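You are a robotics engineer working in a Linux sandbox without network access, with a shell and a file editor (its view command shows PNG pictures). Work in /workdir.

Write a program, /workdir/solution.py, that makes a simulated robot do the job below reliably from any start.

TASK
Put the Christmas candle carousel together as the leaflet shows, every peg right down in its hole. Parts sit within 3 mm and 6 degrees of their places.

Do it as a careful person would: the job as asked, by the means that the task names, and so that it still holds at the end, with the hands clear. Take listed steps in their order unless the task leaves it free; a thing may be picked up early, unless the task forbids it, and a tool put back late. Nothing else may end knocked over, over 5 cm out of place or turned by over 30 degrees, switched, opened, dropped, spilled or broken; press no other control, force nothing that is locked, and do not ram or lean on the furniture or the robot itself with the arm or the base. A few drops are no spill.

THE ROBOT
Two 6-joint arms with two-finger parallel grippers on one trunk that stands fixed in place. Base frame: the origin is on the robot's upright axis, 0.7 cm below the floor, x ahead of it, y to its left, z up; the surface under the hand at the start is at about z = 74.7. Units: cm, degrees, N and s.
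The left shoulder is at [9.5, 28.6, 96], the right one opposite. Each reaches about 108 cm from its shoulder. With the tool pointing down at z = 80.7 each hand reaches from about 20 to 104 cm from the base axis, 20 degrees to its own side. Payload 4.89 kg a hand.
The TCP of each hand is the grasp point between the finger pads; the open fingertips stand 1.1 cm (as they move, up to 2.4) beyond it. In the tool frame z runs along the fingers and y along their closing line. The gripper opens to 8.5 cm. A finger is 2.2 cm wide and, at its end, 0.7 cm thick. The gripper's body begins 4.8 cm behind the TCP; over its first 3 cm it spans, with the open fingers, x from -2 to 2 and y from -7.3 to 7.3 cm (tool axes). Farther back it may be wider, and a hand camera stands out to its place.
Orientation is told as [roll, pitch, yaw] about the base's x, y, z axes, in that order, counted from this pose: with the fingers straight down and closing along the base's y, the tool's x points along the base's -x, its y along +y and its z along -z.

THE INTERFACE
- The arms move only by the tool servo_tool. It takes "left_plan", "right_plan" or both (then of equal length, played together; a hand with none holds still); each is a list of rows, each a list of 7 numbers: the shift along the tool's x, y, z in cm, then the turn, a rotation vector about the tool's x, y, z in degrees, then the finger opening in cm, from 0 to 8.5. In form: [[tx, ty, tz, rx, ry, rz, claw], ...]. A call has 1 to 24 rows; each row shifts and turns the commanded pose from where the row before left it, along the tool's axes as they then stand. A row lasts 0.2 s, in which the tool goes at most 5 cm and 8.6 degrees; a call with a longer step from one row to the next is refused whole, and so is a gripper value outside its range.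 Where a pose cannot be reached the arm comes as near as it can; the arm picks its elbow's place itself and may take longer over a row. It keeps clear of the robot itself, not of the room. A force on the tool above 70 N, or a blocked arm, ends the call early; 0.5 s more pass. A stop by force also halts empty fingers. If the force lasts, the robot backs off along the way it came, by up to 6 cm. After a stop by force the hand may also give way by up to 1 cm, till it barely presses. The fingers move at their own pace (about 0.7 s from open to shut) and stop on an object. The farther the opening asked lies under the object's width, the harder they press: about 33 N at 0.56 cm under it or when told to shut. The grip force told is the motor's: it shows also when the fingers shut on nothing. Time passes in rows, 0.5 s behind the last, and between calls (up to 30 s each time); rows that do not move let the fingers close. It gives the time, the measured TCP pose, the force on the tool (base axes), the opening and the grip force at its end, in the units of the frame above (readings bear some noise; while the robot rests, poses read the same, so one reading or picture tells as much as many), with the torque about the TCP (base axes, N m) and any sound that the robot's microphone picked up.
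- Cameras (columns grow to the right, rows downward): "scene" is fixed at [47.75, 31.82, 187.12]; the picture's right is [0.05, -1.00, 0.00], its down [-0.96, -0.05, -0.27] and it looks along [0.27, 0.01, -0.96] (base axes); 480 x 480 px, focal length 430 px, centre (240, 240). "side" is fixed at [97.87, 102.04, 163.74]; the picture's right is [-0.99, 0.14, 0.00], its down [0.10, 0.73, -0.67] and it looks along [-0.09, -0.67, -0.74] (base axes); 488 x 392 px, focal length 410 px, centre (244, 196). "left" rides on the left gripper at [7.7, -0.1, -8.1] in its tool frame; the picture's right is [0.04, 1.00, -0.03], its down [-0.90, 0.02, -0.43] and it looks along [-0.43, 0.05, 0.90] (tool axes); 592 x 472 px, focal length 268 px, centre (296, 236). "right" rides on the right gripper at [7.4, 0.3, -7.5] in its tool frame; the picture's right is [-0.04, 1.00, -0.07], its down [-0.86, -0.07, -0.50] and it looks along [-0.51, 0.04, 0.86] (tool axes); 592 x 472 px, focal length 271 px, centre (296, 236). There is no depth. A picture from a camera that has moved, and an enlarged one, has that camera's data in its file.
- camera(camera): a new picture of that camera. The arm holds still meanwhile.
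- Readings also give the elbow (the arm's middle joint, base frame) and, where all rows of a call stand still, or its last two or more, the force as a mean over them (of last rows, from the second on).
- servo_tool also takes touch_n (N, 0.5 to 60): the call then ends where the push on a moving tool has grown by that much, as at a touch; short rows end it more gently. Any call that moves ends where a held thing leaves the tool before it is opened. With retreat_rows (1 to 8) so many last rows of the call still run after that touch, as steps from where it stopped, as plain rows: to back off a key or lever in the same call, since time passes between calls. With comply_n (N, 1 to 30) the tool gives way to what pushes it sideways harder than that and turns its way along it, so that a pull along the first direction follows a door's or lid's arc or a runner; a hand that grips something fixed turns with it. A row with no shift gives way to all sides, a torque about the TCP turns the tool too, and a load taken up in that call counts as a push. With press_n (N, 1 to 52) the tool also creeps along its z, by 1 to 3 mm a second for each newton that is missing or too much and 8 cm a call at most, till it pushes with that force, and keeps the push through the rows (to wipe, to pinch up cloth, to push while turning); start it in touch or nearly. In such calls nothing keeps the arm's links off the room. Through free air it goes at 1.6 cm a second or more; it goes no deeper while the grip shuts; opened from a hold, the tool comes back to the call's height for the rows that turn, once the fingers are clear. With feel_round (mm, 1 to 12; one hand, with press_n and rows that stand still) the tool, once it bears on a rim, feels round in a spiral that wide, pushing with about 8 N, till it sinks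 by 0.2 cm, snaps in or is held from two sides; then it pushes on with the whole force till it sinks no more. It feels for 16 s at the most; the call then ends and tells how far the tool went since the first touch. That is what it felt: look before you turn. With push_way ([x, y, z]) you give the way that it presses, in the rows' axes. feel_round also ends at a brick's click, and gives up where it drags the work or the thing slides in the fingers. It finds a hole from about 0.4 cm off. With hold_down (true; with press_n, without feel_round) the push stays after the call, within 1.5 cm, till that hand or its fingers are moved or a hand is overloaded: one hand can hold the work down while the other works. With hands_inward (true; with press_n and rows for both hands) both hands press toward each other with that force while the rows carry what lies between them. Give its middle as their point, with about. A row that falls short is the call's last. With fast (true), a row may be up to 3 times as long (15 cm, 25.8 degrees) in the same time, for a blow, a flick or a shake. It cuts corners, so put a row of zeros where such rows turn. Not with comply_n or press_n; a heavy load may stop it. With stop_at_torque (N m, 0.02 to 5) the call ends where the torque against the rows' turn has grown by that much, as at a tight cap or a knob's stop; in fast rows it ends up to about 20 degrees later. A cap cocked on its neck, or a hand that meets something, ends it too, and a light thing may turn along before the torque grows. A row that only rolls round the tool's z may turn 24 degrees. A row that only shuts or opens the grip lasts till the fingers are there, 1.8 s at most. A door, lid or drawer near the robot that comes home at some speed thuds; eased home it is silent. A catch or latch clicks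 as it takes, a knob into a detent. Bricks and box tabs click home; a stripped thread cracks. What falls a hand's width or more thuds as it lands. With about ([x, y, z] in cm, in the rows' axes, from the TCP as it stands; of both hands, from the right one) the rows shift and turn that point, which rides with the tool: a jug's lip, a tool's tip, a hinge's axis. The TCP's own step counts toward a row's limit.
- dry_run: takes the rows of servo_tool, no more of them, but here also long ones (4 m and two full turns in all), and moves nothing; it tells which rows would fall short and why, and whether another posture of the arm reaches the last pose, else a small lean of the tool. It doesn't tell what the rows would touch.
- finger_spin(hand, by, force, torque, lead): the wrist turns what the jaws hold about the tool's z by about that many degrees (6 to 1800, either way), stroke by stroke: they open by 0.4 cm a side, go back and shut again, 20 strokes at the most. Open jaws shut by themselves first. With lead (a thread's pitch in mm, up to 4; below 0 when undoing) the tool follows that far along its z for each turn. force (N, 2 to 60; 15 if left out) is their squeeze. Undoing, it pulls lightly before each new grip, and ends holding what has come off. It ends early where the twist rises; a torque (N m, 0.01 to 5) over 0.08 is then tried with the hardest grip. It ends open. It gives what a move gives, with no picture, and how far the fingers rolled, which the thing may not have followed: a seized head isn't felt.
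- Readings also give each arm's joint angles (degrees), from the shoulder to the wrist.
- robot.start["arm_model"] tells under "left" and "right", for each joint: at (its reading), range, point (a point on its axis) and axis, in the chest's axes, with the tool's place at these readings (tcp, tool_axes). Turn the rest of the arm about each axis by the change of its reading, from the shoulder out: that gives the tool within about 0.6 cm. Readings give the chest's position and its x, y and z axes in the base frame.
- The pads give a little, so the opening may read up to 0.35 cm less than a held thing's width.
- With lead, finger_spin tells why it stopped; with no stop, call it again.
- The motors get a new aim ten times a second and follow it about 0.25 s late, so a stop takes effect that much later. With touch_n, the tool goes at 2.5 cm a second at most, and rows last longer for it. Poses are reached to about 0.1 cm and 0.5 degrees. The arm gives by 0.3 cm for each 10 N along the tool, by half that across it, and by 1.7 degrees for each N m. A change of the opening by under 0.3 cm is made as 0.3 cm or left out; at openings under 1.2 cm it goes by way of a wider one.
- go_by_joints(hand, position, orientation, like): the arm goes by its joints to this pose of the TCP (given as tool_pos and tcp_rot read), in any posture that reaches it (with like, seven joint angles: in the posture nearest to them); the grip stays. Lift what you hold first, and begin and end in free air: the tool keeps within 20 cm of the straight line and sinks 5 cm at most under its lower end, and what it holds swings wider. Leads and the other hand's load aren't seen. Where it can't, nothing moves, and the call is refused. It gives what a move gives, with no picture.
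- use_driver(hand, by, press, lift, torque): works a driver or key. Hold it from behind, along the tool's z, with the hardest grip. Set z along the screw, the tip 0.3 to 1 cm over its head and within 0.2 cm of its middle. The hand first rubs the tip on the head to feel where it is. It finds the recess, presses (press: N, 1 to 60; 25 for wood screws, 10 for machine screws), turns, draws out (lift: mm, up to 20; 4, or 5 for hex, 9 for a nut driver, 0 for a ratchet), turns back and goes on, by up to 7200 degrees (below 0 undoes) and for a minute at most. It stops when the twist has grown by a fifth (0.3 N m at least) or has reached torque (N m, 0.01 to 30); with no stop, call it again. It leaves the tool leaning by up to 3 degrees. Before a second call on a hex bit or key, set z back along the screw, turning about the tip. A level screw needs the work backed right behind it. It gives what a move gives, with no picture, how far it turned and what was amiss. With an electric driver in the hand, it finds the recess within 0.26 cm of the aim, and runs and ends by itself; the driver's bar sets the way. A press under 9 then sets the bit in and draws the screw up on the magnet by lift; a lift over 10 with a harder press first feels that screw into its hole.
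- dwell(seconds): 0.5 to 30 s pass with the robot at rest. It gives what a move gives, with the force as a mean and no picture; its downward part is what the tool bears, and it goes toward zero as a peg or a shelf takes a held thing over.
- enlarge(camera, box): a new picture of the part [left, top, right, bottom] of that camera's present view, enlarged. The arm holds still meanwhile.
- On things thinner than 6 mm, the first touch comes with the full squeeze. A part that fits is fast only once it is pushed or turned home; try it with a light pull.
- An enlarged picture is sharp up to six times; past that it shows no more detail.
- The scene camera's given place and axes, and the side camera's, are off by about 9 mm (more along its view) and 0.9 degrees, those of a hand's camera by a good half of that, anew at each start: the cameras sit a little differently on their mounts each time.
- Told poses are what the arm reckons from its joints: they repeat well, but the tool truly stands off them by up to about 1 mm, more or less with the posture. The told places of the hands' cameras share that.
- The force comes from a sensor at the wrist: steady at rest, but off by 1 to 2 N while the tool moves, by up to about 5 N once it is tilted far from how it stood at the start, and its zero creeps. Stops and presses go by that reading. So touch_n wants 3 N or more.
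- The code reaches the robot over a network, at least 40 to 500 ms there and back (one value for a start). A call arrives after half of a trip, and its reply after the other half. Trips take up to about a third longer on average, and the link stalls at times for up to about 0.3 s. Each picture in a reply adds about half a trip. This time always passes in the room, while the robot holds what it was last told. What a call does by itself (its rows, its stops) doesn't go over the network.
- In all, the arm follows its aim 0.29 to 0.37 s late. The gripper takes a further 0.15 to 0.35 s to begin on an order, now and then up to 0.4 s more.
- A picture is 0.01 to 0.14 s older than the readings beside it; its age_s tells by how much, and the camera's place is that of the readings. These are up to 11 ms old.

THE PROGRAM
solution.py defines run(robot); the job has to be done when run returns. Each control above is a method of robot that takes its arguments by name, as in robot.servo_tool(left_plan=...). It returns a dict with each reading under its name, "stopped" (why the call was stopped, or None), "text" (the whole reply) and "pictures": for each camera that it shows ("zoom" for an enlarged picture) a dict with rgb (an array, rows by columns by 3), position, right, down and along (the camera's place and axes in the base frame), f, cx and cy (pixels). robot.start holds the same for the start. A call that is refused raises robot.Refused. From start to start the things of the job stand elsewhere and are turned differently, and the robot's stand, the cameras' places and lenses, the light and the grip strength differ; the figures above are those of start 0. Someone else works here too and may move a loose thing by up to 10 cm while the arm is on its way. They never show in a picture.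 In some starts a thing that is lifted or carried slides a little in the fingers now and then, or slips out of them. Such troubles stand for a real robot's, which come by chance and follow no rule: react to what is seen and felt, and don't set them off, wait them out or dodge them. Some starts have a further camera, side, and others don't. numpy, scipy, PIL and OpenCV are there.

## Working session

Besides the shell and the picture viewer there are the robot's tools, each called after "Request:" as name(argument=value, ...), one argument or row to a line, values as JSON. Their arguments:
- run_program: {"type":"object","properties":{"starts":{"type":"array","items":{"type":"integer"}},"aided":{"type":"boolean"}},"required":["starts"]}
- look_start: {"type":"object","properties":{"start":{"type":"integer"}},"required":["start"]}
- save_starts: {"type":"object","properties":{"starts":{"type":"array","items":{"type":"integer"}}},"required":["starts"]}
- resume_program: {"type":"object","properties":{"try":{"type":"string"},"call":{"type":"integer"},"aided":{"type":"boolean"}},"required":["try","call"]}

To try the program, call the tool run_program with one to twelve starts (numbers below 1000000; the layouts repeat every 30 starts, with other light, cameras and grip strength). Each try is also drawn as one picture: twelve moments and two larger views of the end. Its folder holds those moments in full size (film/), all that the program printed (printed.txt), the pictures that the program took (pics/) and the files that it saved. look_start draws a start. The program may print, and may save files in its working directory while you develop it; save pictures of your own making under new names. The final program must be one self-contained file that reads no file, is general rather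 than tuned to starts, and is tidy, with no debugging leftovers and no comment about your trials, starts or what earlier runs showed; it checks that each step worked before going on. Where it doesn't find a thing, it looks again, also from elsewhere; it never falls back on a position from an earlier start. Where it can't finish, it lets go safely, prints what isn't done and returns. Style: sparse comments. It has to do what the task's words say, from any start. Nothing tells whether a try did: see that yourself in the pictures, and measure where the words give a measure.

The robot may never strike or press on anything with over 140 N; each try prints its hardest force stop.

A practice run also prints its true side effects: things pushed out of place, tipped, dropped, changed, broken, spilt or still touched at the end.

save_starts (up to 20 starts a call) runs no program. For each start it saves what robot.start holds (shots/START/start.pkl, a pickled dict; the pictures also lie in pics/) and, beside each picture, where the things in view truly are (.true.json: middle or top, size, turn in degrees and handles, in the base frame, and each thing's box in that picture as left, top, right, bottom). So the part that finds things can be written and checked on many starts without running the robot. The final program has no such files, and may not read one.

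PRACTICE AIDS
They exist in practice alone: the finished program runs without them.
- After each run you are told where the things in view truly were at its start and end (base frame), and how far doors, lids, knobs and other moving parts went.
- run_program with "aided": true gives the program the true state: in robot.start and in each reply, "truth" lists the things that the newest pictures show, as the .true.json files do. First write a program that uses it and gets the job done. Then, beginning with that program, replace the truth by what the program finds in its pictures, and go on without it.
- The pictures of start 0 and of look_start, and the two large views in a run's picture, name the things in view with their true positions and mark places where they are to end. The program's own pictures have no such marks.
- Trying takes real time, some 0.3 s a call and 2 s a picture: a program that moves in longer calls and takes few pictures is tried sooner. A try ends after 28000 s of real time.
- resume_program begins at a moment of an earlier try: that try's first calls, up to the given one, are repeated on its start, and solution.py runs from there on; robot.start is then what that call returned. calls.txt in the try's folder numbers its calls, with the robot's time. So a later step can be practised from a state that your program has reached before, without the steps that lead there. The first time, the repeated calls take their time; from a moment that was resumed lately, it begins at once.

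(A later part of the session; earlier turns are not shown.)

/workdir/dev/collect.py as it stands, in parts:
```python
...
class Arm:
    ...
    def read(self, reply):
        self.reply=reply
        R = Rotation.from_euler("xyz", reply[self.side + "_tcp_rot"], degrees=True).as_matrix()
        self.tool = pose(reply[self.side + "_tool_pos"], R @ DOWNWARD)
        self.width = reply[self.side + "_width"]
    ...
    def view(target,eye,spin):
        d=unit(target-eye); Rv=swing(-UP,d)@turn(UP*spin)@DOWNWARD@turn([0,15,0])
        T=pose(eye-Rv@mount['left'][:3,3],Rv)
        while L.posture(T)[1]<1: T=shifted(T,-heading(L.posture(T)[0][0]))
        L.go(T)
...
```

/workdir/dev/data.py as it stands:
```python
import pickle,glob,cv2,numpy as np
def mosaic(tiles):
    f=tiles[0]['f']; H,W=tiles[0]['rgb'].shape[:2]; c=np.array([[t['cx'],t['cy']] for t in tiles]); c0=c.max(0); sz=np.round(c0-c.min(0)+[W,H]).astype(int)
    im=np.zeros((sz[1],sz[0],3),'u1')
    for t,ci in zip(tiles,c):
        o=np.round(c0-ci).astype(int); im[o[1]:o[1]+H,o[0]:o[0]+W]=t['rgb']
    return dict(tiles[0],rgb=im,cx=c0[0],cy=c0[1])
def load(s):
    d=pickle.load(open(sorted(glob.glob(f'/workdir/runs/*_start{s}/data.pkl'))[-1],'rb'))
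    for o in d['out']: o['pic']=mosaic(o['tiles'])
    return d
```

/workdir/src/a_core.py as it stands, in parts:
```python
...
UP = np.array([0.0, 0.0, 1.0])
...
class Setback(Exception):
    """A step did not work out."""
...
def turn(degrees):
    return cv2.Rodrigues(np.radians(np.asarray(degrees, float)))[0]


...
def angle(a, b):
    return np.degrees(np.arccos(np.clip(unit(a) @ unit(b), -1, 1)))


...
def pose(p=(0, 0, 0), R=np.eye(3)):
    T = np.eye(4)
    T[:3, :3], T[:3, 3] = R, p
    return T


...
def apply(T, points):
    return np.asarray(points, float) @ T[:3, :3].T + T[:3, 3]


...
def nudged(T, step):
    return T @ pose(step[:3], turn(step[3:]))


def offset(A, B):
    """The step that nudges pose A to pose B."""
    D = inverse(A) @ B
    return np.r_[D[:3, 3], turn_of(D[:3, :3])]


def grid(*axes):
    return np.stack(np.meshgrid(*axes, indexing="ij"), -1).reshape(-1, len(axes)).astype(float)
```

```bash
cd /workdir
cat > src/b_shapes.py <<'E'
# ---------------------------------------------------------------- shapes
# Sizes are those of a kit whose base is 19 cm wide; the kit's scale is measured at each start.
# A shape is a list of convex pieces, each a colour and its corner points, with z along the part's axis.

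def lathe(*profile, at=(0, 0)):
    a = np.radians(np.arange(0, 360, 15))
    return np.vstack([np.c_[at[0] + r * np.cos(a), at[1] + r * np.sin(a), np.full(len(a), h)] for h, r in profile])


def slab(x, y, low, high):
    return grid([-x, x], [-y, y], [low, high])


def fourfold(x, y):
    return [(x, y), (-y, x), (-x, -y), (y, -x)]


PEG = lathe((0, 0.19), (0.32, 0.38), (0.96, 0.38))
PILLAR_END = [PEG, lathe((0.96, 0.755), (2.1, 0.755), (2.4, 0.585)),
              lathe((2.4, 0.585), (2.7, 0.735), (2.83, 0.735), (3.13, 0.615))]
BLADE = np.array([[1.3, 0.3, 0], [8.5, 1.85, 0], [9.4, 0.8, 0], [9.4, -0.8, 0], [8.5, -1.85, 0], [1.3, -0.3, 0]])
HOLES = {"turntable": [(0, 0)], "pillar": fourfold(3.82, 3.82), "tree": fourfold(7.17, 0), "holder": fourfold(6.98, 6.98)}
PATTERN = np.array([(*h, 0) for holes in HOLES.values() for h in holes])
SHAPES = {
    "turntable": [("brass", lathe((0, 0.3), (0.2, 0.465), (1.01, 0.465))), ("brass", lathe((1.01, 1.13), (1.21, 1.13))),
                  ("red", lathe((1.21, 3.27), (1.82, 3.27))), ("wood", lathe((1.82, 0.665), (9.75, 0.665), (10.35, 0.36))),
                  ("brass", lathe((10.35, 0.28), (16.44, 0.28), (16.65, 0.14)))],
    "pillar": [("wood", p) for p in (*PILLAR_END, lathe((3.13, 0.615), (5, 0.72), (7, 0.72), (8.87, 0.615)),
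                                     *(p * [1, 1, -1] + UP * 12 for p in PILLAR_END))],
    "tree": [("wood", PEG), ("brown", lathe((0.96, 0.665), (1.54, 0.665))),
             ("green", lathe((1.54, 1.19), (2.43, 1.19), (3.08, 0.69))),
             ("green", lathe((3.08, 0.93), (3.92, 0.93), (4.52, 0.54))),
             ("green", lathe((4.52, 0.665), (4.9, 0.665), (6.145, 0.09)))],
    "holder": [("brass", lathe((0, 0.24), (0.23, 0.38), (0.96, 0.38))),
               ("brass", lathe((0.96, 1.04), (1.24, 1.44), (1.38, 1.44))), ("brass", lathe((1.38, 0.955), (2.685, 0.955))),
               ("hole", lathe((2.685, 0.71)))],
    "candle": [("red", lathe((0, 0.52), (0.28, 0.67), (5.66, 0.67), (6.335, 0.18)))],
    "roof": [("red", slab(4.99, 4.99, 0, 0.96)), ("wood", lathe((0.96, 1.34), (2.35, 1.34), (2.49, 1.2))),
             ("hole", lathe((2.49, 0.35))), *(("hole", lathe((0.96, 0.48), at=h)) for h in HOLES["pillar"])],
    "fan": [("red", lathe((0, 1.44), (2.3, 1.44))), ("brass", lathe((2.3, 0.77), (4.0, 0.77), (4.8, 0.15))),
            *(("blade", (BLADE @ turn([35, 0, 0]).T + UP * 1.4) @ turn(UP * a).T) for a in range(0, 360, 36))],
    "base": [("red", slab(9.5, 9.5, -1.92, -1.25)), ("wood", slab(9.02, 9.02, -1.25, 0)),
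             *(("hole", lathe((0, 0.41 if any(h) else 0.5), at=h)) for h in PATTERN)],
}


E
cat > src/c_view.py <<'E'
# ---------------------------------------------------------------- pictures

class View:
    """A picture with its camera's pose; pixel centres lie at whole coordinates."""

    def __init__(self, rgb, T, f, centre, valid=None):
        self.rgb, self.T, self.f, self.centre = rgb, T, f, np.asarray(centre, float)
        self.size = np.array(rgb.shape[1::-1])
        self.valid = np.ones(rgb.shape[:2], np.uint8) if valid is None else valid

    @property
    def eye(self):
        return self.T[:3, 3]

    def moved(self, T):
        return View(self.rgb, T, self.f, self.centre, self.valid)

    def project(self, points):
        q = (points - self.eye) @ self.T[:3, :3]
        return q[..., :2] / np.maximum(q[..., 2:], 0.5) * self.f + self.centre

    def ground(self, pixels, z):
        d = (np.asarray(pixels, float) - self.centre) / self.f
        d = d @ self.T[:3, :2].T + self.T[:3, 2]
        return self.eye + d * (z - self.eye[2]) / np.minimum(d[..., 2:], -1e-3)


def camera_pose(picture):
    axes = np.array([picture["right"], picture["down"], picture["along"]]).T
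    return pose(picture["position"], Rotation.from_matrix(axes).as_matrix())


def dark_spots(view, z):
    """Centres of the small dark spots that lie on something bright."""
    reach = int(view.f / (view.eye[2] - z) * 0.8) * 2 + 3
    grey = cv2.GaussianBlur(view.rgb[..., 1].astype(np.float32), (0, 0), 0.7)
    around = cv2.morphologyEx(grey, cv2.MORPH_CLOSE, np.ones((reach, reach)))
    ratio = grey / (around + 1)
    labels, _ = ndimage.label((ratio < 0.62) & (around > 70))
    spots = []
    for i, (rows, columns) in enumerate(ndimage.find_objects(labels), 1):
        box = np.s_[max(rows.start - 2, 0):rows.stop + 2, max(columns.start - 2, 0):columns.stop + 2]
        if 5 < min(labels[box].shape) and max(labels[box].shape) < reach + 6:
            weight = np.clip(0.75 - ratio[box], 0, 0.25) * ndimage.binary_dilation(labels[box] == i)
            spots.append(np.add(ndimage.center_of_mass(weight), (box[0].start, box[1].start))[::-1])
    return np.reshape(spots, (-1, 2))


def find_holes(view, z):
    """Pixels of the base's holes in the order of PATTERN (NaN where unseen), or None."""
    spots = dark_spots(view, z)
    flat = view.ground(spots, z) @ [1, 1j, 0]
    pattern = PATTERN @ [1, 1j, 0]
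    best, found = 8.0, None
    for i, j in np.argwhere(abs(abs(flat[:, None] - flat) / abs(pattern[5]) - 1) < 0.2):
        spin = (flat[j] - flat[i]) / pattern[5]
        gaps = abs((flat[i] + spin * pattern)[:, None] - flat)
        score = np.clip(1 - gaps.min(1) ** 2 / 1.5, 0, 1).sum()
        if score > best:
            best, found = score, np.where(gaps.min(1)[:, None] < 1, spots[gaps.argmin(1)], np.nan)
    return found


def board_guess(view, holes, z):
    """Level pose and scale of the base from its holes in one view."""
    seen = ~np.isnan(holes[:, 0])
    spin, middle = np.polyfit(PATTERN[seen] @ [1, 1j, 0], view.ground(holes[seen], z) @ [1, 1j, 0], 1)
    return pose([middle.real, middle.imag, z], turn(UP * np.angle(spin, deg=True))), abs(spin)


def hole_sighting(view, board):
    """Holes seen in the view: their places on a base that lies about as given, and their pixels."""
    holes = find_holes(view, board[2, 3])
    if holes is None:
        return None
    seen = ~np.isnan(holes[:, 0])
    quarter = np.round(offset(board, board_guess(view, holes, board[2, 3])[0])[5] / 90)
    return PATTERN[seen] @ turn(UP * 90 * quarter).T, holes[seen]


def calibrate(views, board, scale):
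    """Finds the error of a hand camera's mount, and the base's pose and scale, from views of its holes."""
    seen = [(v, *s) for v in views for s in [hole_sighting(v, board)] if s]
    if len(seen) < 4:
        raise Setback("the base's holes are not seen well enough")

    def misses(x):
        T, slips = nudged(board, x[6:12]), x[13:].reshape(-1, 6)
        pixels = [(v.moved(nudged(v.T, x[:6] + slip)).project(apply(T, P * x[12])) - q).ravel() / 0.3
                  for (v, P, q), slip in zip(seen, slips)]
        return np.concatenate([*pixels, (slips / 0.04).ravel(), x[:6] / 0.8])

    fit = least_squares(misses, np.r_[np.zeros(12), scale, np.zeros(6 * len(seen))], loss="soft_l1", f_scale=2, max_nfev=60)
    return fit.x[:6], nudged(board, fit.x[6:12]), fit.x[12], fit


E
cat > dev/t1.py <<'E'
import sys,time; sys.path.insert(0,'dev')
from data import *
for f in 'a_core b_shapes c_view'.split(): exec(open(f'src/{f}.py').read())
np.set_printoptions(suppress=True,linewidth=200,precision=2)
def mk(o): p=o['pic']; return View(p['rgb'],camera_pose(p),p['f'],[p['cx']-.5,p['cy']-.5])
SS=[60,61,62,63,68,69,70,73,74,75,76,80,82,84,87]
if __name__=='__main__':
  for s in SS:
    d=load(s); t0=time.time(); sc=mk(d['out'][1]); h=find_holes(sc,77.5); B,k=board_guess(sc,h,77.5)
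    V=[mk(o) for o in d['out'] if o['tag']=='cal']
    e,B,k,fit=calibrate(V,B,k); b=[t for t in d['start']['truth'] if 'base' in t['name']][0]
    n=(len(fit.x)-13)//6
    print(s,n,e,apply(B,[0,0,-.96*k])-b['centre'],'%.2f %.1f tilt %.2f'%(k*19,b['size'][0],angle(B[:3,2],UP)),'px %.2f'%(abs(fit.fun[:-6*n-6]).mean()*.3),fit.x[13:].reshape(-1,6).std(0),'%.1fs'%(time.time()-t0),fit.nfev)
E
python3 dev/t1.py
```

```text
60 8 [ 0.4  -0.28  0.62  0.23  0.12  0.51] [0.05 0.04 0.01] 19.77 19.7 tilt 0.08 px 0.10 [0.01 0.01 0.01 0.01 0.   0.01] 0.4s 31
61 8 [ 0.12 -0.38 -0.74  0.33  0.08  0.58] [ 0.03 -0.11  0.07] 19.48 19.4 tilt 0.18 px 0.10 [0.01 0.02 0.02 0.02 0.01 0.01] 0.4s 23
62 8 [-0.   -0.32 -0.29 -0.52 -0.42  0.58] [ 0.05  0.03 -0.05] 19.42 19.3 tilt 0.02 px 0.07 [0.01 0.01 0.01 0.01 0.01 0.01] 0.3s 22
63 8 [-0.18  0.11  0.56 -0.54  0.12  0.09] [-0.05 -0.04  0.02] 18.72 18.6 tilt 0.09 px 0.06 [0.01 0.01 0.01 0.01 0.   0.01] 0.3s 21
68 8 [-0.78 -0.01  0.03  0.45 -0.18  0.38] [ 0.06 -0.12  0.05] 18.40 18.3 tilt 0.18 px 0.06 [0.01 0.03 0.03 0.04 0.01 0.02] 0.4s 22
69 8 [ 0.48 -0.19  0.62  0.47 -0.52  0.06] [-0.02  0.02 -0.06] 18.48 18.4 tilt 0.11 px 0.09 [0.01 0.   0.01 0.01 0.01 0.  ] 0.3s 18
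70 8 [-0.03 -0.34  1.51  0.64 -0.21 -0.2 ] [-0.02  0.04  0.02] 18.62 18.6 tilt 4.77 px 0.12 [0.01 0.02 0.02 0.01 0.01 0.01] 0.4s 29
73 8 [ 0.45 -0.07  0.93 -0.02 -0.68  0.17] [-0.06 -0.   -0.11] 19.50 19.4 tilt 0.06 px 0.06 [0.01 0.01 0.01 0.01 0.01 0.01] 0.4s 21
74 8 [0.25 0.08 0.74 0.26 0.1  0.04] [-0.07 -0.15 -0.07] 19.08 19.0 tilt 0.07 px 0.09 [0.01 0.02 0.02 0.01 0.   0.01] 0.4s 28
75 8 [ 0.24  0.02  0.61  0.52 -0.22  0.29] [-0.08  0.03  0.02] 19.19 19.1 tilt 0.12 px 0.09 [0.01 0.01 0.02 0.01 0.01 0.01] 0.5s 26
76 8 [ 0.26 -0.4  -0.92  0.11  0.15 -0.28] [-0.01 -0.   -0.04] 18.36 18.3 tilt 0.04 px 0.10 [0.01 0.01 0.01 0.01 0.01 0.01] 0.4s 25
80 8 [ 0.33  0.27 -0.94 -0.23 -0.22  0.01] [-0.   -0.04 -0.07] 19.58 19.5 tilt 0.02 px 0.07 [0.01 0.01 0.01 0.01 0.   0.01] 0.3s 22
82 8 [-0.02 -0.83 -0.18 -0.25 -0.19 -0.12] [ 0.01 -0.01 -0.09] 19.81 19.7 tilt 0.07 px 0.09 [0.01 0.01 0.01 0.01 0.01 0.01] 0.3s 21
84 8 [-0.25 -0.32  0.24 -0.57 -0.03  0.1 ] [ 0.14 -0.02 -0.03] 19.05 19.0 tilt 5.22 px 0.07 [0.01 0.01 0.01 0.01 0.01 0.01] 0.4s 24
87 8 [-0.06 -0.28  1.06  0.   -0.21 -0.72] [ 0.1   0.   -0.05] 19.78 19.7 tilt 0.09 px 0.15 [0.02 0.01 0.01 0.01 0.02 0.01] 0.4s 22
```

```bash
cd /workdir && ls && cat src/a_core.py && cat src/b_shapes.py
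```

```text
dev
mont.py
pics
rect.py
runs
shots
solution.py
src
start0
tr.py
v
"""Assembles the candle carousel with the left hand while the right hand's camera checks each grip."""
import itertools

import cv2
import numpy as np
from scipy import ndimage
from scipy.optimize import least_squares
from scipy.spatial import ConvexHull
from scipy.spatial.transform import Rotation

UP = np.array([0.0, 0.0, 1.0])
DOWNWARD = np.diag([-1.0, 1.0, -1.0])


class Setback(Exception):
    """A step did not work out."""


# ---------------------------------------------------------------- geometry

def norm(v):
    return np.linalg.norm(v, axis=-1)


def unit(v):
    v = np.asarray(v, float)
    return v / np.maximum(norm(v), 1e-9)[..., None]


def turn(degrees):
    return cv2.Rodrigues(np.radians(np.asarray(degrees, float)))[0]


def turn_of(R):
    return Rotation.from_matrix(R).as_rotvec(degrees=True)


def angle(a, b):
    return np.degrees(np.arccos(np.clip(unit(a) @ unit(b), -1, 1)))


def bearing(v):
    return np.degrees(np.arctan2(v[1], v[0]))


def heading(degrees):
    return turn(UP * degrees)[:, 0]


def swing(a, b):
    """The least rotation that takes direction a to b."""
    return turn(unit(np.cross(a, b)) * angle(a, b))


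def pose(p=(0, 0, 0), R=np.eye(3)):
    T = np.eye(4)
    T[:3, :3], T[:3, 3] = R, p
    return T


def inverse(T):
    return pose(-T[:3, 3] @ T[:3, :3], T[:3, :3].T)


def apply(T, points):
    return np.asarray(points, float) @ T[:3, :3].T + T[:3, 3]


def shifted(T, by):
    return pose(T[:3, 3] + by, T[:3, :3])


def nudged(T, step):
    return T @ pose(step[:3], turn(step[3:]))


def offset(A, B):
    """The step that nudges pose A to pose B."""
    D = inverse(A) @ B
    return np.r_[D[:3, 3], turn_of(D[:3, :3])]


def grid(*axes):
    return np.stack(np.meshgrid(*axes, indexing="ij"), -1).reshape(-1, len(axes)).astype(float)


# ---------------------------------------------------------------- shapes
# Sizes are those of a kit whose base is 19 cm wide; the kit's scale is measured at each start.
# A shape is a list of convex pieces, each a colour and its corner points, with z along the part's axis.

def lathe(*profile, at=(0, 0)):
    a = np.radians(np.arange(0, 360, 15))
    return np.vstack([np.c_[at[0] + r * np.cos(a), at[1] + r * np.sin(a), np.full(len(a), h)] for h, r in profile])


def slab(x, y, low, high):
    return grid([-x, x], [-y, y], [low, high])


def fourfold(x, y):
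    return [(x, y), (-y, x), (-x, -y), (y, -x)]


PEG = lathe((0, 0.19), (0.32, 0.38), (0.96, 0.38))
PILLAR_END = [PEG, lathe((0.96, 0.755), (2.1, 0.755), (2.4, 0.585)),
              lathe((2.4, 0.585), (2.7, 0.735), (2.83, 0.735), (3.13, 0.615))]
BLADE = np.array([[1.3, 0.3, 0], [8.5, 1.85, 0], [9.4, 0.8, 0], [9.4, -0.8, 0], [8.5, -1.85, 0], [1.3, -0.3, 0]])
HOLES = {"turntable": [(0, 0)], "pillar": fourfold(3.82, 3.82), "tree": fourfold(7.17, 0), "holder": fourfold(6.98, 6.98)}
PATTERN = np.array([(*h, 0) for holes in HOLES.values() for h in holes])
SHAPES = {
    "turntable": [("brass", lathe((0, 0.3), (0.2, 0.465), (1.01, 0.465))), ("brass", lathe((1.01, 1.13), (1.21, 1.13))),
                  ("red", lathe((1.21, 3.27), (1.82, 3.27))), ("wood", lathe((1.82, 0.665), (9.75, 0.665), (10.35, 0.36))),
                  ("brass", lathe((10.35, 0.28), (16.44, 0.28), (16.65, 0.14)))],
    "pillar": [("wood", p) for p in (*PILLAR_END, lathe((3.13, 0.615), (5, 0.72), (7, 0.72), (8.87, 0.615)),
                                     *(p * [1, 1, -1] + UP * 12 for p in PILLAR_END))],
    "tree": [("wood", PEG), ("brown", lathe((0.96, 0.665), (1.54, 0.665))),
             ("green", lathe((1.54, 1.19), (2.43, 1.19), (3.08, 0.69))),
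             ("green", lathe((3.08, 0.93), (3.92, 0.93), (4.52, 0.54))),
             ("green", lathe((4.52, 0.665), (4.9, 0.665), (6.145, 0.09)))],
    "holder": [("brass", lathe((0, 0.24), (0.23, 0.38), (0.96, 0.38))),
               ("brass", lathe((0.96, 1.04), (1.24, 1.44), (1.38, 1.44))), ("brass", lathe((1.38, 0.955), (2.685, 0.955))),
               ("hole", lathe((2.685, 0.71)))],
    "candle": [("red", lathe((0, 0.52), (0.28, 0.67), (5.66, 0.67), (6.335, 0.18)))],
    "roof": [("red", slab(4.99, 4.99, 0, 0.96)), ("wood", lathe((0.96, 1.34), (2.35, 1.34), (2.49, 1.2))),
             ("hole", lathe((2.49, 0.35))), *(("hole", lathe((0.96, 0.48), at=h)) for h in HOLES["pillar"])],
    "fan": [("red", lathe((0, 1.44), (2.3, 1.44))), ("brass", lathe((2.3, 0.77), (4.0, 0.77), (4.8, 0.15))),
            *(("blade", (BLADE @ turn([35, 0, 0]).T + UP * 1.4) @ turn(UP * a).T) for a in range(0, 360, 36))],
    "base": [("red", slab(9.5, 9.5, -1.92, -1.25)), ("wood", slab(9.02, 9.02, -1.25, 0)),
             *(("hole", lathe((0, 0.41 if any(h) else 0.5), at=h)) for h in PATTERN)],
}
```

```bash
cd /workdir && cat src/c_view.py && cat dev/collect.py && cat dev/data.py && cat dev/t1.py && cat tr.py mont.py
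```

```text
# ---------------------------------------------------------------- pictures

class View:
    """A picture with its camera's pose; pixel centres lie at whole coordinates."""

    def __init__(self, rgb, T, f, centre, valid=None):
        self.rgb, self.T, self.f, self.centre = rgb, T, f, np.asarray(centre, float)
        self.size = np.array(rgb.shape[1::-1])
        self.valid = np.ones(rgb.shape[:2], np.uint8) if valid is None else valid

    @property
    def eye(self):
        return self.T[:3, 3]

    def moved(self, T):
        return View(self.rgb, T, self.f, self.centre, self.valid)

    def project(self, points):
        q = (points - self.eye) @ self.T[:3, :3]
        return q[..., :2] / np.maximum(q[..., 2:], 0.5) * self.f + self.centre

    def ground(self, pixels, z):
        d = (np.asarray(pixels, float) - self.centre) / self.f
        d = d @ self.T[:3, :2].T + self.T[:3, 2]
        return self.eye + d * (z - self.eye[2]) / np.minimum(d[..., 2:], -1e-3)


def camera_pose(picture):
    axes = np.array([picture["right"], picture["down"], picture["along"]]).T
    return pose(picture["position"], Rotation.from_matrix(axes).as_matrix())


def dark_spots(view, z):
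    """Centres of the small dark spots that lie on something bright."""
    reach = int(view.f / (view.eye[2] - z) * 0.8) * 2 + 3
    grey = cv2.GaussianBlur(view.rgb[..., 1].astype(np.float32), (0, 0), 0.7)
    around = cv2.morphologyEx(grey, cv2.MORPH_CLOSE, np.ones((reach, reach)))
    ratio = grey / (around + 1)
    labels, _ = ndimage.label((ratio < 0.62) & (around > 70))
    spots = []
    for i, (rows, columns) in enumerate(ndimage.find_objects(labels), 1):
        box = np.s_[max(rows.start - 2, 0):rows.stop + 2, max(columns.start - 2, 0):columns.stop + 2]
        if 5 < min(labels[box].shape) and max(labels[box].shape) < reach + 6:
            weight = np.clip(0.75 - ratio[box], 0, 0.25) * ndimage.binary_dilation(labels[box] == i)
            spots.append(np.add(ndimage.center_of_mass(weight), (box[0].start, box[1].start))[::-1])
    return np.reshape(spots, (-1, 2))


def find_holes(view, z):
    """Pixels of the base's holes in the order of PATTERN (NaN where unseen), or None."""
    spots = dark_spots(view, z)
    flat = view.ground(spots, z) @ [1, 1j, 0]
    pattern = PATTERN @ [1, 1j, 0]
    best, found = 8.0, None
    for i, j in np.argwhere(abs(abs(flat[:, None] - flat) / abs(pattern[5]) - 1) < 0.2):
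        spin = (flat[j] - flat[i]) / pattern[5]
        gaps = abs((flat[i] + spin * pattern)[:, None] - flat)
        score = np.clip(1 - gaps.min(1) ** 2 / 1.5, 0, 1).sum()
        if score > best:
            best, found = score, np.where(gaps.min(1)[:, None] < 1, spots[gaps.argmin(1)], np.nan)
    return found


def board_guess(view, holes, z):
    """Level pose and scale of the base from its holes in one view."""
    seen = ~np.isnan(holes[:, 0])
    spin, middle = np.polyfit(PATTERN[seen] @ [1, 1j, 0], view.ground(holes[seen], z) @ [1, 1j, 0], 1)
    return pose([middle.real, middle.imag, z], turn(UP * np.angle(spin, deg=True))), abs(spin)


def hole_sighting(view, board):
    """Holes seen in the view: their places on a base that lies about as given, and their pixels."""
    holes = find_holes(view, board[2, 3])
    if holes is None:
        return None
    seen = ~np.isnan(holes[:, 0])
    quarter = np.round(offset(board, board_guess(view, holes, board[2, 3])[0])[5] / 90)
    return PATTERN[seen] @ turn(UP * 90 * quarter).T, holes[seen]


def calibrate(views, board, scale):
    """Finds the error of a hand camera's mount, and the base's pose and scale, from views of its holes."""
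    seen = [(v, *s) for v in views for s in [hole_sighting(v, board)] if s]
    if len(seen) < 4:
        raise Setback("the base's holes are not seen well enough")

    def misses(x):
        T, slips = nudged(board, x[6:12]), x[13:].reshape(-1, 6)
        pixels = [(v.moved(nudged(v.T, x[:6] + slip)).project(apply(T, P * x[12])) - q).ravel() / 0.3
                  for (v, P, q), slip in zip(seen, slips)]
        return np.concatenate([*pixels, (slips / 0.04).ravel(), x[:6] / 0.8])

    fit = least_squares(misses, np.r_[np.zeros(12), scale, np.zeros(6 * len(seen))], loss="soft_l1", f_scale=2, max_nfev=60)
    return fit.x[:6], nudged(board, fit.x[6:12]), fit.x[12], fit


import pickle
class Arm:
    def __init__(self, robot, side):
        self.robot, self.side = robot, side
        self.read(robot.start)
        self.aim, self.claw = self.tool.copy(), 8.5
        model = robot.start["arm_model"][side]
        points, across = np.array(model["point"]), np.array(model["axis"][1])
        flat = points - np.outer(points @ across, across)
        self.shoulder = points[0] + robot.start["chest position"]
        self.upper, self.fore = norm(flat[3] - flat[1]), norm(flat[4] - flat[3])
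        self.aside = (points[5] - points[0]) @ across
        self.wrist = abs((points[6] - points[5]) @ model["axis"][5])
        self.hand = abs((model["tcp"] - points[5]) @ model["axis"][6])
    def read(self, reply):
        self.reply=reply
        R = Rotation.from_euler("xyz", reply[self.side + "_tcp_rot"], degrees=True).as_matrix()
        self.tool = pose(reply[self.side + "_tool_pos"], R @ DOWNWARD)
        self.width = reply[self.side + "_width"]
    def posture(self,T):
        x, z = T[:3, 0], T[:3, 2]
        W = T[:3, 3] - self.hand * z - self.shoulder
        a = bearing(W) - np.degrees(np.arcsin(self.aside / max(norm(W[:2]), 20)))
        e, n = heading(a), heading(a + 90)
        w = unit(np.cross(z, n))
        V = W - self.wrist * w - self.aside * n
        return np.array([a, bearing([w @ e, w[2]]), 90 - angle(z, n), bearing([-x @ w, x @ np.cross(z, w)])]), self.upper+self.fore-norm(V)
    def attitude(self,q):
        return turn(UP*q[0])@turn([0,-q[1],0])@turn([q[2],0,0])@turn(UP*q[3])@DOWNWARD
    def go(self,T,claw=None):
        if claw is not None: self.claw=claw
        A=self.aim; q0,q1=self.posture(A)[0],self.posture(T)[0]
        n=1
        while True:
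            P=[pose(A[:3,3]+(T[:3,3]-A[:3,3])*s,self.attitude(q0+(q1-q0)*s)) for s in np.linspace(0,1,n+1)]
            rows=np.array([offset(a,b) for a,b in zip(P,P[1:])])
            if norm(rows[:,:3]).max()<4.9 and norm(rows[:,3:]).max()<8.5: break
            n+=1
        rows=[[*map(float,r),self.claw] for r in rows]
        for i in range(0,n,24):
            self.read(self.robot.servo_tool(**{self.side+'_plan':rows[i:i+24]}))
        self.aim=T

def campose(p):
    A=np.array([p['right'],p['down'],p['along']]).T
    return pose(p['position'],Rotation.from_matrix(A).as_matrix())
def run(robot):
    L,R=Arm(robot,'left'),Arm(robot,'right'); out=[]
    st=robot.start; mount={a.side:inverse(a.tool)@campose(st['pictures'][a.side]) for a in (L,R)}
    def pix(cam,P):
        p=st['pictures'][cam]; T=campose(p) if cam=='scene' else {'left':L,'right':R}[cam].tool@mount[cam]
        q=apply(inverse(T),P); return q[...,:2]/np.maximum(q[...,2:],1)*p['f']+[p['cx'],p['cy']]
    def shot(tag,cam,P,k=None):
        size=np.array(st['pictures'][cam]['rgb'].shape[1::-1]); u=np.clip(pix(cam,P),0,size); lo,hi=u.min(0),u.max(0)
        if k is None: k=min(6,(size/(hi-lo)).min())
        t=np.ceil(size/k); n=np.maximum(np.ceil((hi-lo)/t-.1),1); o=np.clip(np.round((lo+hi-n*t)/2),0,np.maximum(size-n*t,0)); tiles=[]
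        for ij in grid(range(int(n[0])),range(int(n[1]))):
            a=np.minimum(o+ij*t,size-t); r=robot.enlarge(camera=cam,box=[int(v) for v in (*a,*(a+t))]); tiles.append(r['pictures']['zoom'])
        out.append(dict(tag=tag,cam=cam,tiles=tiles,tool=L.tool,width=L.width,rtool=R.tool))
    b=[t for t in st['truth'] if 'base' in t['name']][0]; C=np.array(b['centre'])+UP
    eye=np.array([38,-34,107.]); S=np.array([68,18,99.])
    z=unit(S-UP*6-eye); x=unit(np.cross(z,UP)); y=np.cross(z,x)
    R.go(pose(eye,np.array([-y,x,z]).T@turn([0,0,270]))@inverse(mount['right']))
    L.go(pose([36,66,108],DOWNWARD))
    out.append(dict(tag='scene0',cam='scene',tiles=[robot.camera(camera='scene')['pictures']['scene']]))
    M=pose(C,turn(UP*48))
    shot('scene','scene',apply(M,grid([-66,54],[-58,26],[-3,8])),3)
    shot('scenebase','scene',apply(M,grid([-11,11],[-11,11],[0])))
    def view(target,eye,spin):
        d=unit(target-eye); Rv=swing(-UP,d)@turn(UP*spin)@DOWNWARD@turn([0,15,0])
        T=pose(eye-Rv@mount['left'][:3,3],Rv)
        while L.posture(T)[1]<1: T=shifted(T,-heading(L.posture(T)[0][0]))
        L.go(T)
    region=apply(M,grid(np.linspace(-56,54,8),[-26,0,26],[-3,8]))
    board=apply(M,grid([-10,10],[-10,10],[0]))
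    for tag,t,e,spin in (('s',[15,0,0],[8,30,40],-40),('s',[-25,0,0],[-20,28,40],-40),('s',[-25,0,0],[-48,8,42],20),('s',[-22,4,0],[-6,-2,44],-110)):
        view(apply(M,t),apply(M,e),spin); shot('survey','left',region,2); shot('cal','left',board)
    a=bearing(C-L.shoulder)
    for az,r,h,spin in ((90,17,29,-90),(180,6,30,-160),(180,22,25,0),(-130,18,30,100)):
        view(C,C+heading(a+az)*r+UP*h,a+spin); shot('cal','left',board)
    L.go(pose(C+[-8,0,21],DOWNWARD))
    fing=lambda:apply(L.tool,grid([-1.5,1.5],[-L.width/2-2,L.width/2+2],[-2,3]))
    shot('fing','left',fing()); L.go(L.aim,3); shot('fing','left',fing())
    L.go(pose(S,turn(UP*(bearing(S-eye)-90))@DOWNWARD),2)
    shot('fing','left',fing())
    shot('obs','right',apply(L.tool,grid([-4,4],[-4,4],[-4,6])))
    shot('obsall','right',apply(M,grid([-40,40],[-15,15],[-3,22])),4)
    pickle.dump(dict(start=st,out=out),open('data.pkl','wb'))
import pickle,glob,cv2,numpy as np
def mosaic(tiles):
    f=tiles[0]['f']; H,W=tiles[0]['rgb'].shape[:2]; c=np.array([[t['cx'],t['cy']] for t in tiles]); c0=c.max(0); sz=np.round(c0-c.min(0)+[W,H]).astype(int)
    im=np.zeros((sz[1],sz[0],3),'u1')
    for t,ci in zip(tiles,c):
        o=np.round(c0-ci).astype(int); im[o[1]:o[1]+H,o[0]:o[0]+W]=t['rgb']
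    return dict(tiles[0],rgb=im,cx=c0[0],cy=c0[1])
def load(s):
    d=pickle.load(open(sorted(glob.glob(f'/workdir/runs/*_start{s}/data.pkl'))[-1],'rb'))
    for o in d['out']: o['pic']=mosaic(o['tiles'])
    return d
import sys,time; sys.path.insert(0,'dev')
from data import *
for f in 'a_core b_shapes c_view'.split(): exec(open(f'src/{f}.py').read())
np.set_printoptions(suppress=True,linewidth=200,precision=2)
def mk(o): p=o['pic']; return View(p['rgb'],camera_pose(p),p['f'],[p['cx']-.5,p['cy']-.5])
SS=[60,61,62,63,68,69,70,73,74,75,76,80,82,84,87]
if __name__=='__main__':
  for s in SS:
    d=load(s); t0=time.time(); sc=mk(d['out'][1]); h=find_holes(sc,77.5); B,k=board_guess(sc,h,77.5)
    V=[mk(o) for o in d['out'] if o['tag']=='cal']
    e,B,k,fit=calibrate(V,B,k); b=[t for t in d['start']['truth'] if 'base' in t['name']][0]
    n=(len(fit.x)-13)//6
    print(s,n,e,apply(B,[0,0,-.96*k])-b['centre'],'%.2f %.1f tilt %.2f'%(k*19,b['size'][0],angle(B[:3,2],UP)),'px %.2f'%(abs(fit.fun[:-6*n-6]).mean()*.3),fit.x[13:].reshape(-1,6).std(0),'%.1fs'%(time.time()-t0),fit.nfev)
import json,glob
def truth(s):
    T={}
    for f in glob.glob(f'/workdir/shots/{s}/pics/*.true.json'):
        for t in json.load(open(f))['things']:
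            T[(t['name'],tuple(t['centre']))]=t
    return sorted(T.values(),key=lambda t:t['name'])
import sys,cv2,numpy as np
out=sys.argv[1]; cols=int(sys.argv[2]); w=int(sys.argv[3]); fs=sys.argv[4:]
ims=[]
for f in fs:
    im=cv2.imread(f); h=int(round(im.shape[0]*w/im.shape[1]))
    im=cv2.resize(im,(w,h),interpolation=cv2.INTER_CUBIC if w>im.shape[1] else cv2.INTER_AREA)
    cv2.putText(im,f.split('/')[-1][:-4],(4,16),0,0.5,(255,0,255),1)
    ims.append(im)
H=max(i.shape[0] for i in ims)
ims=[np.pad(i,((0,H-i.shape[0]),(0,0),(0,0))) for i in ims]
while len(ims)%cols: ims.append(np.zeros_like(ims[0]))
cv2.imwrite(out,np.vstack([np.hstack(ims[i:i+cols]) for i in range(0,len(ims),cols)]))
```

```bash
cd /workdir && cat > dev/show.py <<'E'
import sys; sys.path.insert(0,'dev')
from data import *
s=int(sys.argv[1]); d=load(s)
for i in sys.argv[2:]:
    im=d['out'][int(i)]['pic']['rgb']; print(i,im.shape,len(d['out'][int(i)]['tiles'])); cv2.imwrite(f'v/d{i}.png',im[...,::-1])
for t in d['start']['truth']: print(t)
E
python3 dev/show.py 60 1 3 5 7 9 18 19; cat dev/basic.py | head -80
```

```text
1 (960, 1440, 3) 6
3 (944, 1184, 3) 4
5 (944, 1184, 3) 4
7 (944, 1184, 3) 4
9 (944, 1184, 3) 4
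18 (472, 592, 3) 1
19 (944, 1184, 3) 4
{'name': 'carousel fan', 'centre': [106.6, 59.1, 78.4], 'size': [19.5, 19.1, 5.0], 'yaw': 116.0, 'tilt': 1, 'foot_top_z': [75.7, 81.1]}
{'name': 'carousel roof', 'centre': [80.4, 58.1, 76.9], 'size': [10.3, 10.3, 2.6], 'yaw': -137.0, 'tilt': 10, 'foot_top_z': [74.7, 79.2]}
{'name': 'snowman turntable', 'centre': [88.9, 46.7, 84.5], 'size': [6.8, 6.8, 17.3], 'yaw': -132.0, 'tilt': 0, 'foot_top_z': [75.9, 93.2]}
{'name': 'carousel base', 'centre': [79.9, 30.2, 76.9], 'size': [19.7, 19.7, 2.0], 'yaw': -123.0, 'tilt': 0, 'foot_top_z': [75.9, 77.9]}
{'name': 'carousel pillar', 'centre': [75.4, 13.1, 82.3], 'size': [1.6, 1.6, 12.4], 'yaw': -7.0, 'tilt': 0, 'foot_top_z': [76.1, 88.5]}
{'name': 'candle holder', 'centre': [71.0, 49.2, 76.1], 'size': [3.0, 3.0, 2.8], 'yaw': 38.0, 'tilt': 109, 'foot_top_z': [73.7, 78.5]}
{'name': 'carousel candle', 'centre': [72.1, 16.0, 79.2], 'size': [1.4, 1.4, 6.6], 'yaw': -83.0, 'tilt': 0, 'foot_top_z': [75.9, 82.5]}
{'name': 'wooden fir tree', 'centre': [56.0, 15.7, 79.1], 'size': [2.5, 2.5, 6.4], 'yaw': -83.0, 'tilt': 0, 'foot_top_z': [75.9, 82.3]}
{'name': 'carousel pillar', 'centre': [70.8, 7.9, 82.3], 'size': [1.6, 1.6, 12.4], 'yaw': -131.0, 'tilt': 0, 'foot_top_z': [76.1, 88.5]}
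{'name': 'candle holder', 'centre': [42.0, 11.2, 77.3], 'size': [3.0, 3.0, 2.8], 'yaw': -166.0, 'tilt': 0, 'foot_top_z': [75.9, 78.7]}
{'name': 'carousel candle', 'centre': [63.1, 13.2, 79.2], 'size': [1.4, 1.4, 6.6], 'yaw': 53.0, 'tilt': 0, 'foot_top_z': [75.9, 82.5]}
{'name': 'wooden fir tree', 'centre': [57.9, -6.2, 79.1], 'size': [2.5, 2.5, 6.4], 'yaw': 12.0, 'tilt': 0, 'foot_top_z': [75.9, 82.3]}
{'name': 'carousel pillar', 'centre': [64.8, 4.3, 82.1], 'size': [1.6, 1.6, 12.4], 'yaw': 63.0, 'tilt': 0, 'foot_top_z': [75.9, 88.3]}
{'name': 'candle holder', 'centre': [68.7, 40.1, 77.3], 'size': [3.0, 3.0, 2.8], 'yaw': 135.0, 'tilt': 0, 'foot_top_z': [75.9, 78.7]}
{'name': 'carousel candle', 'centre': [61.8, 4.7, 79.2], 'size': [1.4, 1.4, 6.6], 'yaw': 158.0, 'tilt': 0, 'foot_top_z': [75.9, 82.5]}
{'name': 'wooden fir tree', 'centre': [48.1, 26.9, 75.8], 'size': [2.5, 2.5, 6.4], 'yaw': 13.0, 'tilt': 99, 'foot_top_z': [73.8, 77.8]}
import time, pickle, os
import numpy as np, cv2
from scipy.spatial.transform import Rotation as Rot
R0=np.diag([-1.,1,-1])
def rv(v): return Rot.from_rotvec(np.radians(v)).as_matrix()
def unit(v): v=np.asarray(v,float); return v/np.linalg.norm(v)
class B:
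    def __init__(s,robot):
        s.r=robot; s.last=dict(robot.start); s.claw={'left':8.5,'right':8.5}; s.n=0; s.log=[]
    def call(s,name,**k):
        t=time.time(); o=getattr(s.r,name)(**k); s.n+=1
        s.last.update(o)
        s.log.append((s.n,name,k,{a:b for a,b in o.items() if a!='pictures'}))
        print(s.n,name,{a:b for a,b in k.items() if 'plan' not in a},'real %.1f'%(time.time()-t),'t',o.get('time_s'),list(o.get('pictures',{})),o.get('stopped'),o.get('left_tool_pos'),o.get('left_tcp_rot'),o.get('left_ft_force'),o.get('left_width'),o.get('left_grip_force'))
        return o
    def pose(s,h='left'):
        return np.array(s.last[h+'_tool_pos']),Rot.from_euler('xyz',s.last[h+'_tcp_rot'],degrees=True).as_matrix()@R0
    def go(s,p,R,h='left'):
        return s.call('go_by_joints',hand=h,position=[float(x) for x in p],orientation=[float(x) for x in Rot.from_matrix(R@R0).as_euler('xyz',degrees=True)])
    def move(s,p=None,R=None,claw=None,h='left',step=4.5,**k):
        p0,Ra=s.pose(h)
        p=p0 if p is None else np.array(p,float); R=Ra if R is None else R
        if claw is not None: s.claw[h]=claw
        w=np.degrees(Rot.from_matrix(Ra.T@R).as_rotvec())
        n=int(max(1,np.ceil(np.linalg.norm(p-p0)/step),np.ceil(np.linalg.norm(w)/8)))
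        rows=[[*map(float,(Ra@rv(w*i/n)).T@(p-p0)/n),*map(float,w/n),s.claw[h]] for i in range(n)]
        for i in range(0,n,24): o=s.call('servo_tool',**{h+'_plan':rows[i:i+24]},**k)
        return o
    def save(s): pickle.dump(s.log,open('log.pkl','wb'))
    def zoom(s,cam,P,rad):
        if cam in('left','right'):
            st=s.r.start; c=st['pictures'][cam]; Rs=Rot.from_euler('xyz',st[cam+'_tcp_rot'],degrees=True).as_matrix()@R0
            p,R=s.pose(cam); M=R@Rs.T; pos=p+M@(c['position']-st[cam+'_tool_pos']); A=np.array([c['right'],c['down'],c['along']])@M.T
        else:
            c=s.r.start['pictures'][cam]; pos=c['position']; A=np.array([c['right'],c['down'],c['along']])
        q=A@(np.array(P)-pos); u=q[:2]/q[2]*c['f']+[c['cx'],c['cy']]; r=rad*c['f']/q[2]
        H,W=c['rgb'].shape[:2]
        box=[int(max(0,u[0]-r)),int(max(0,u[1]-r)),int(min(W,u[0]+r)),int(min(H,u[1]+r))]
        return s.call('enlarge',camera=cam,box=box)
def down(yaw): return rv([0,0,yaw])@R0
```

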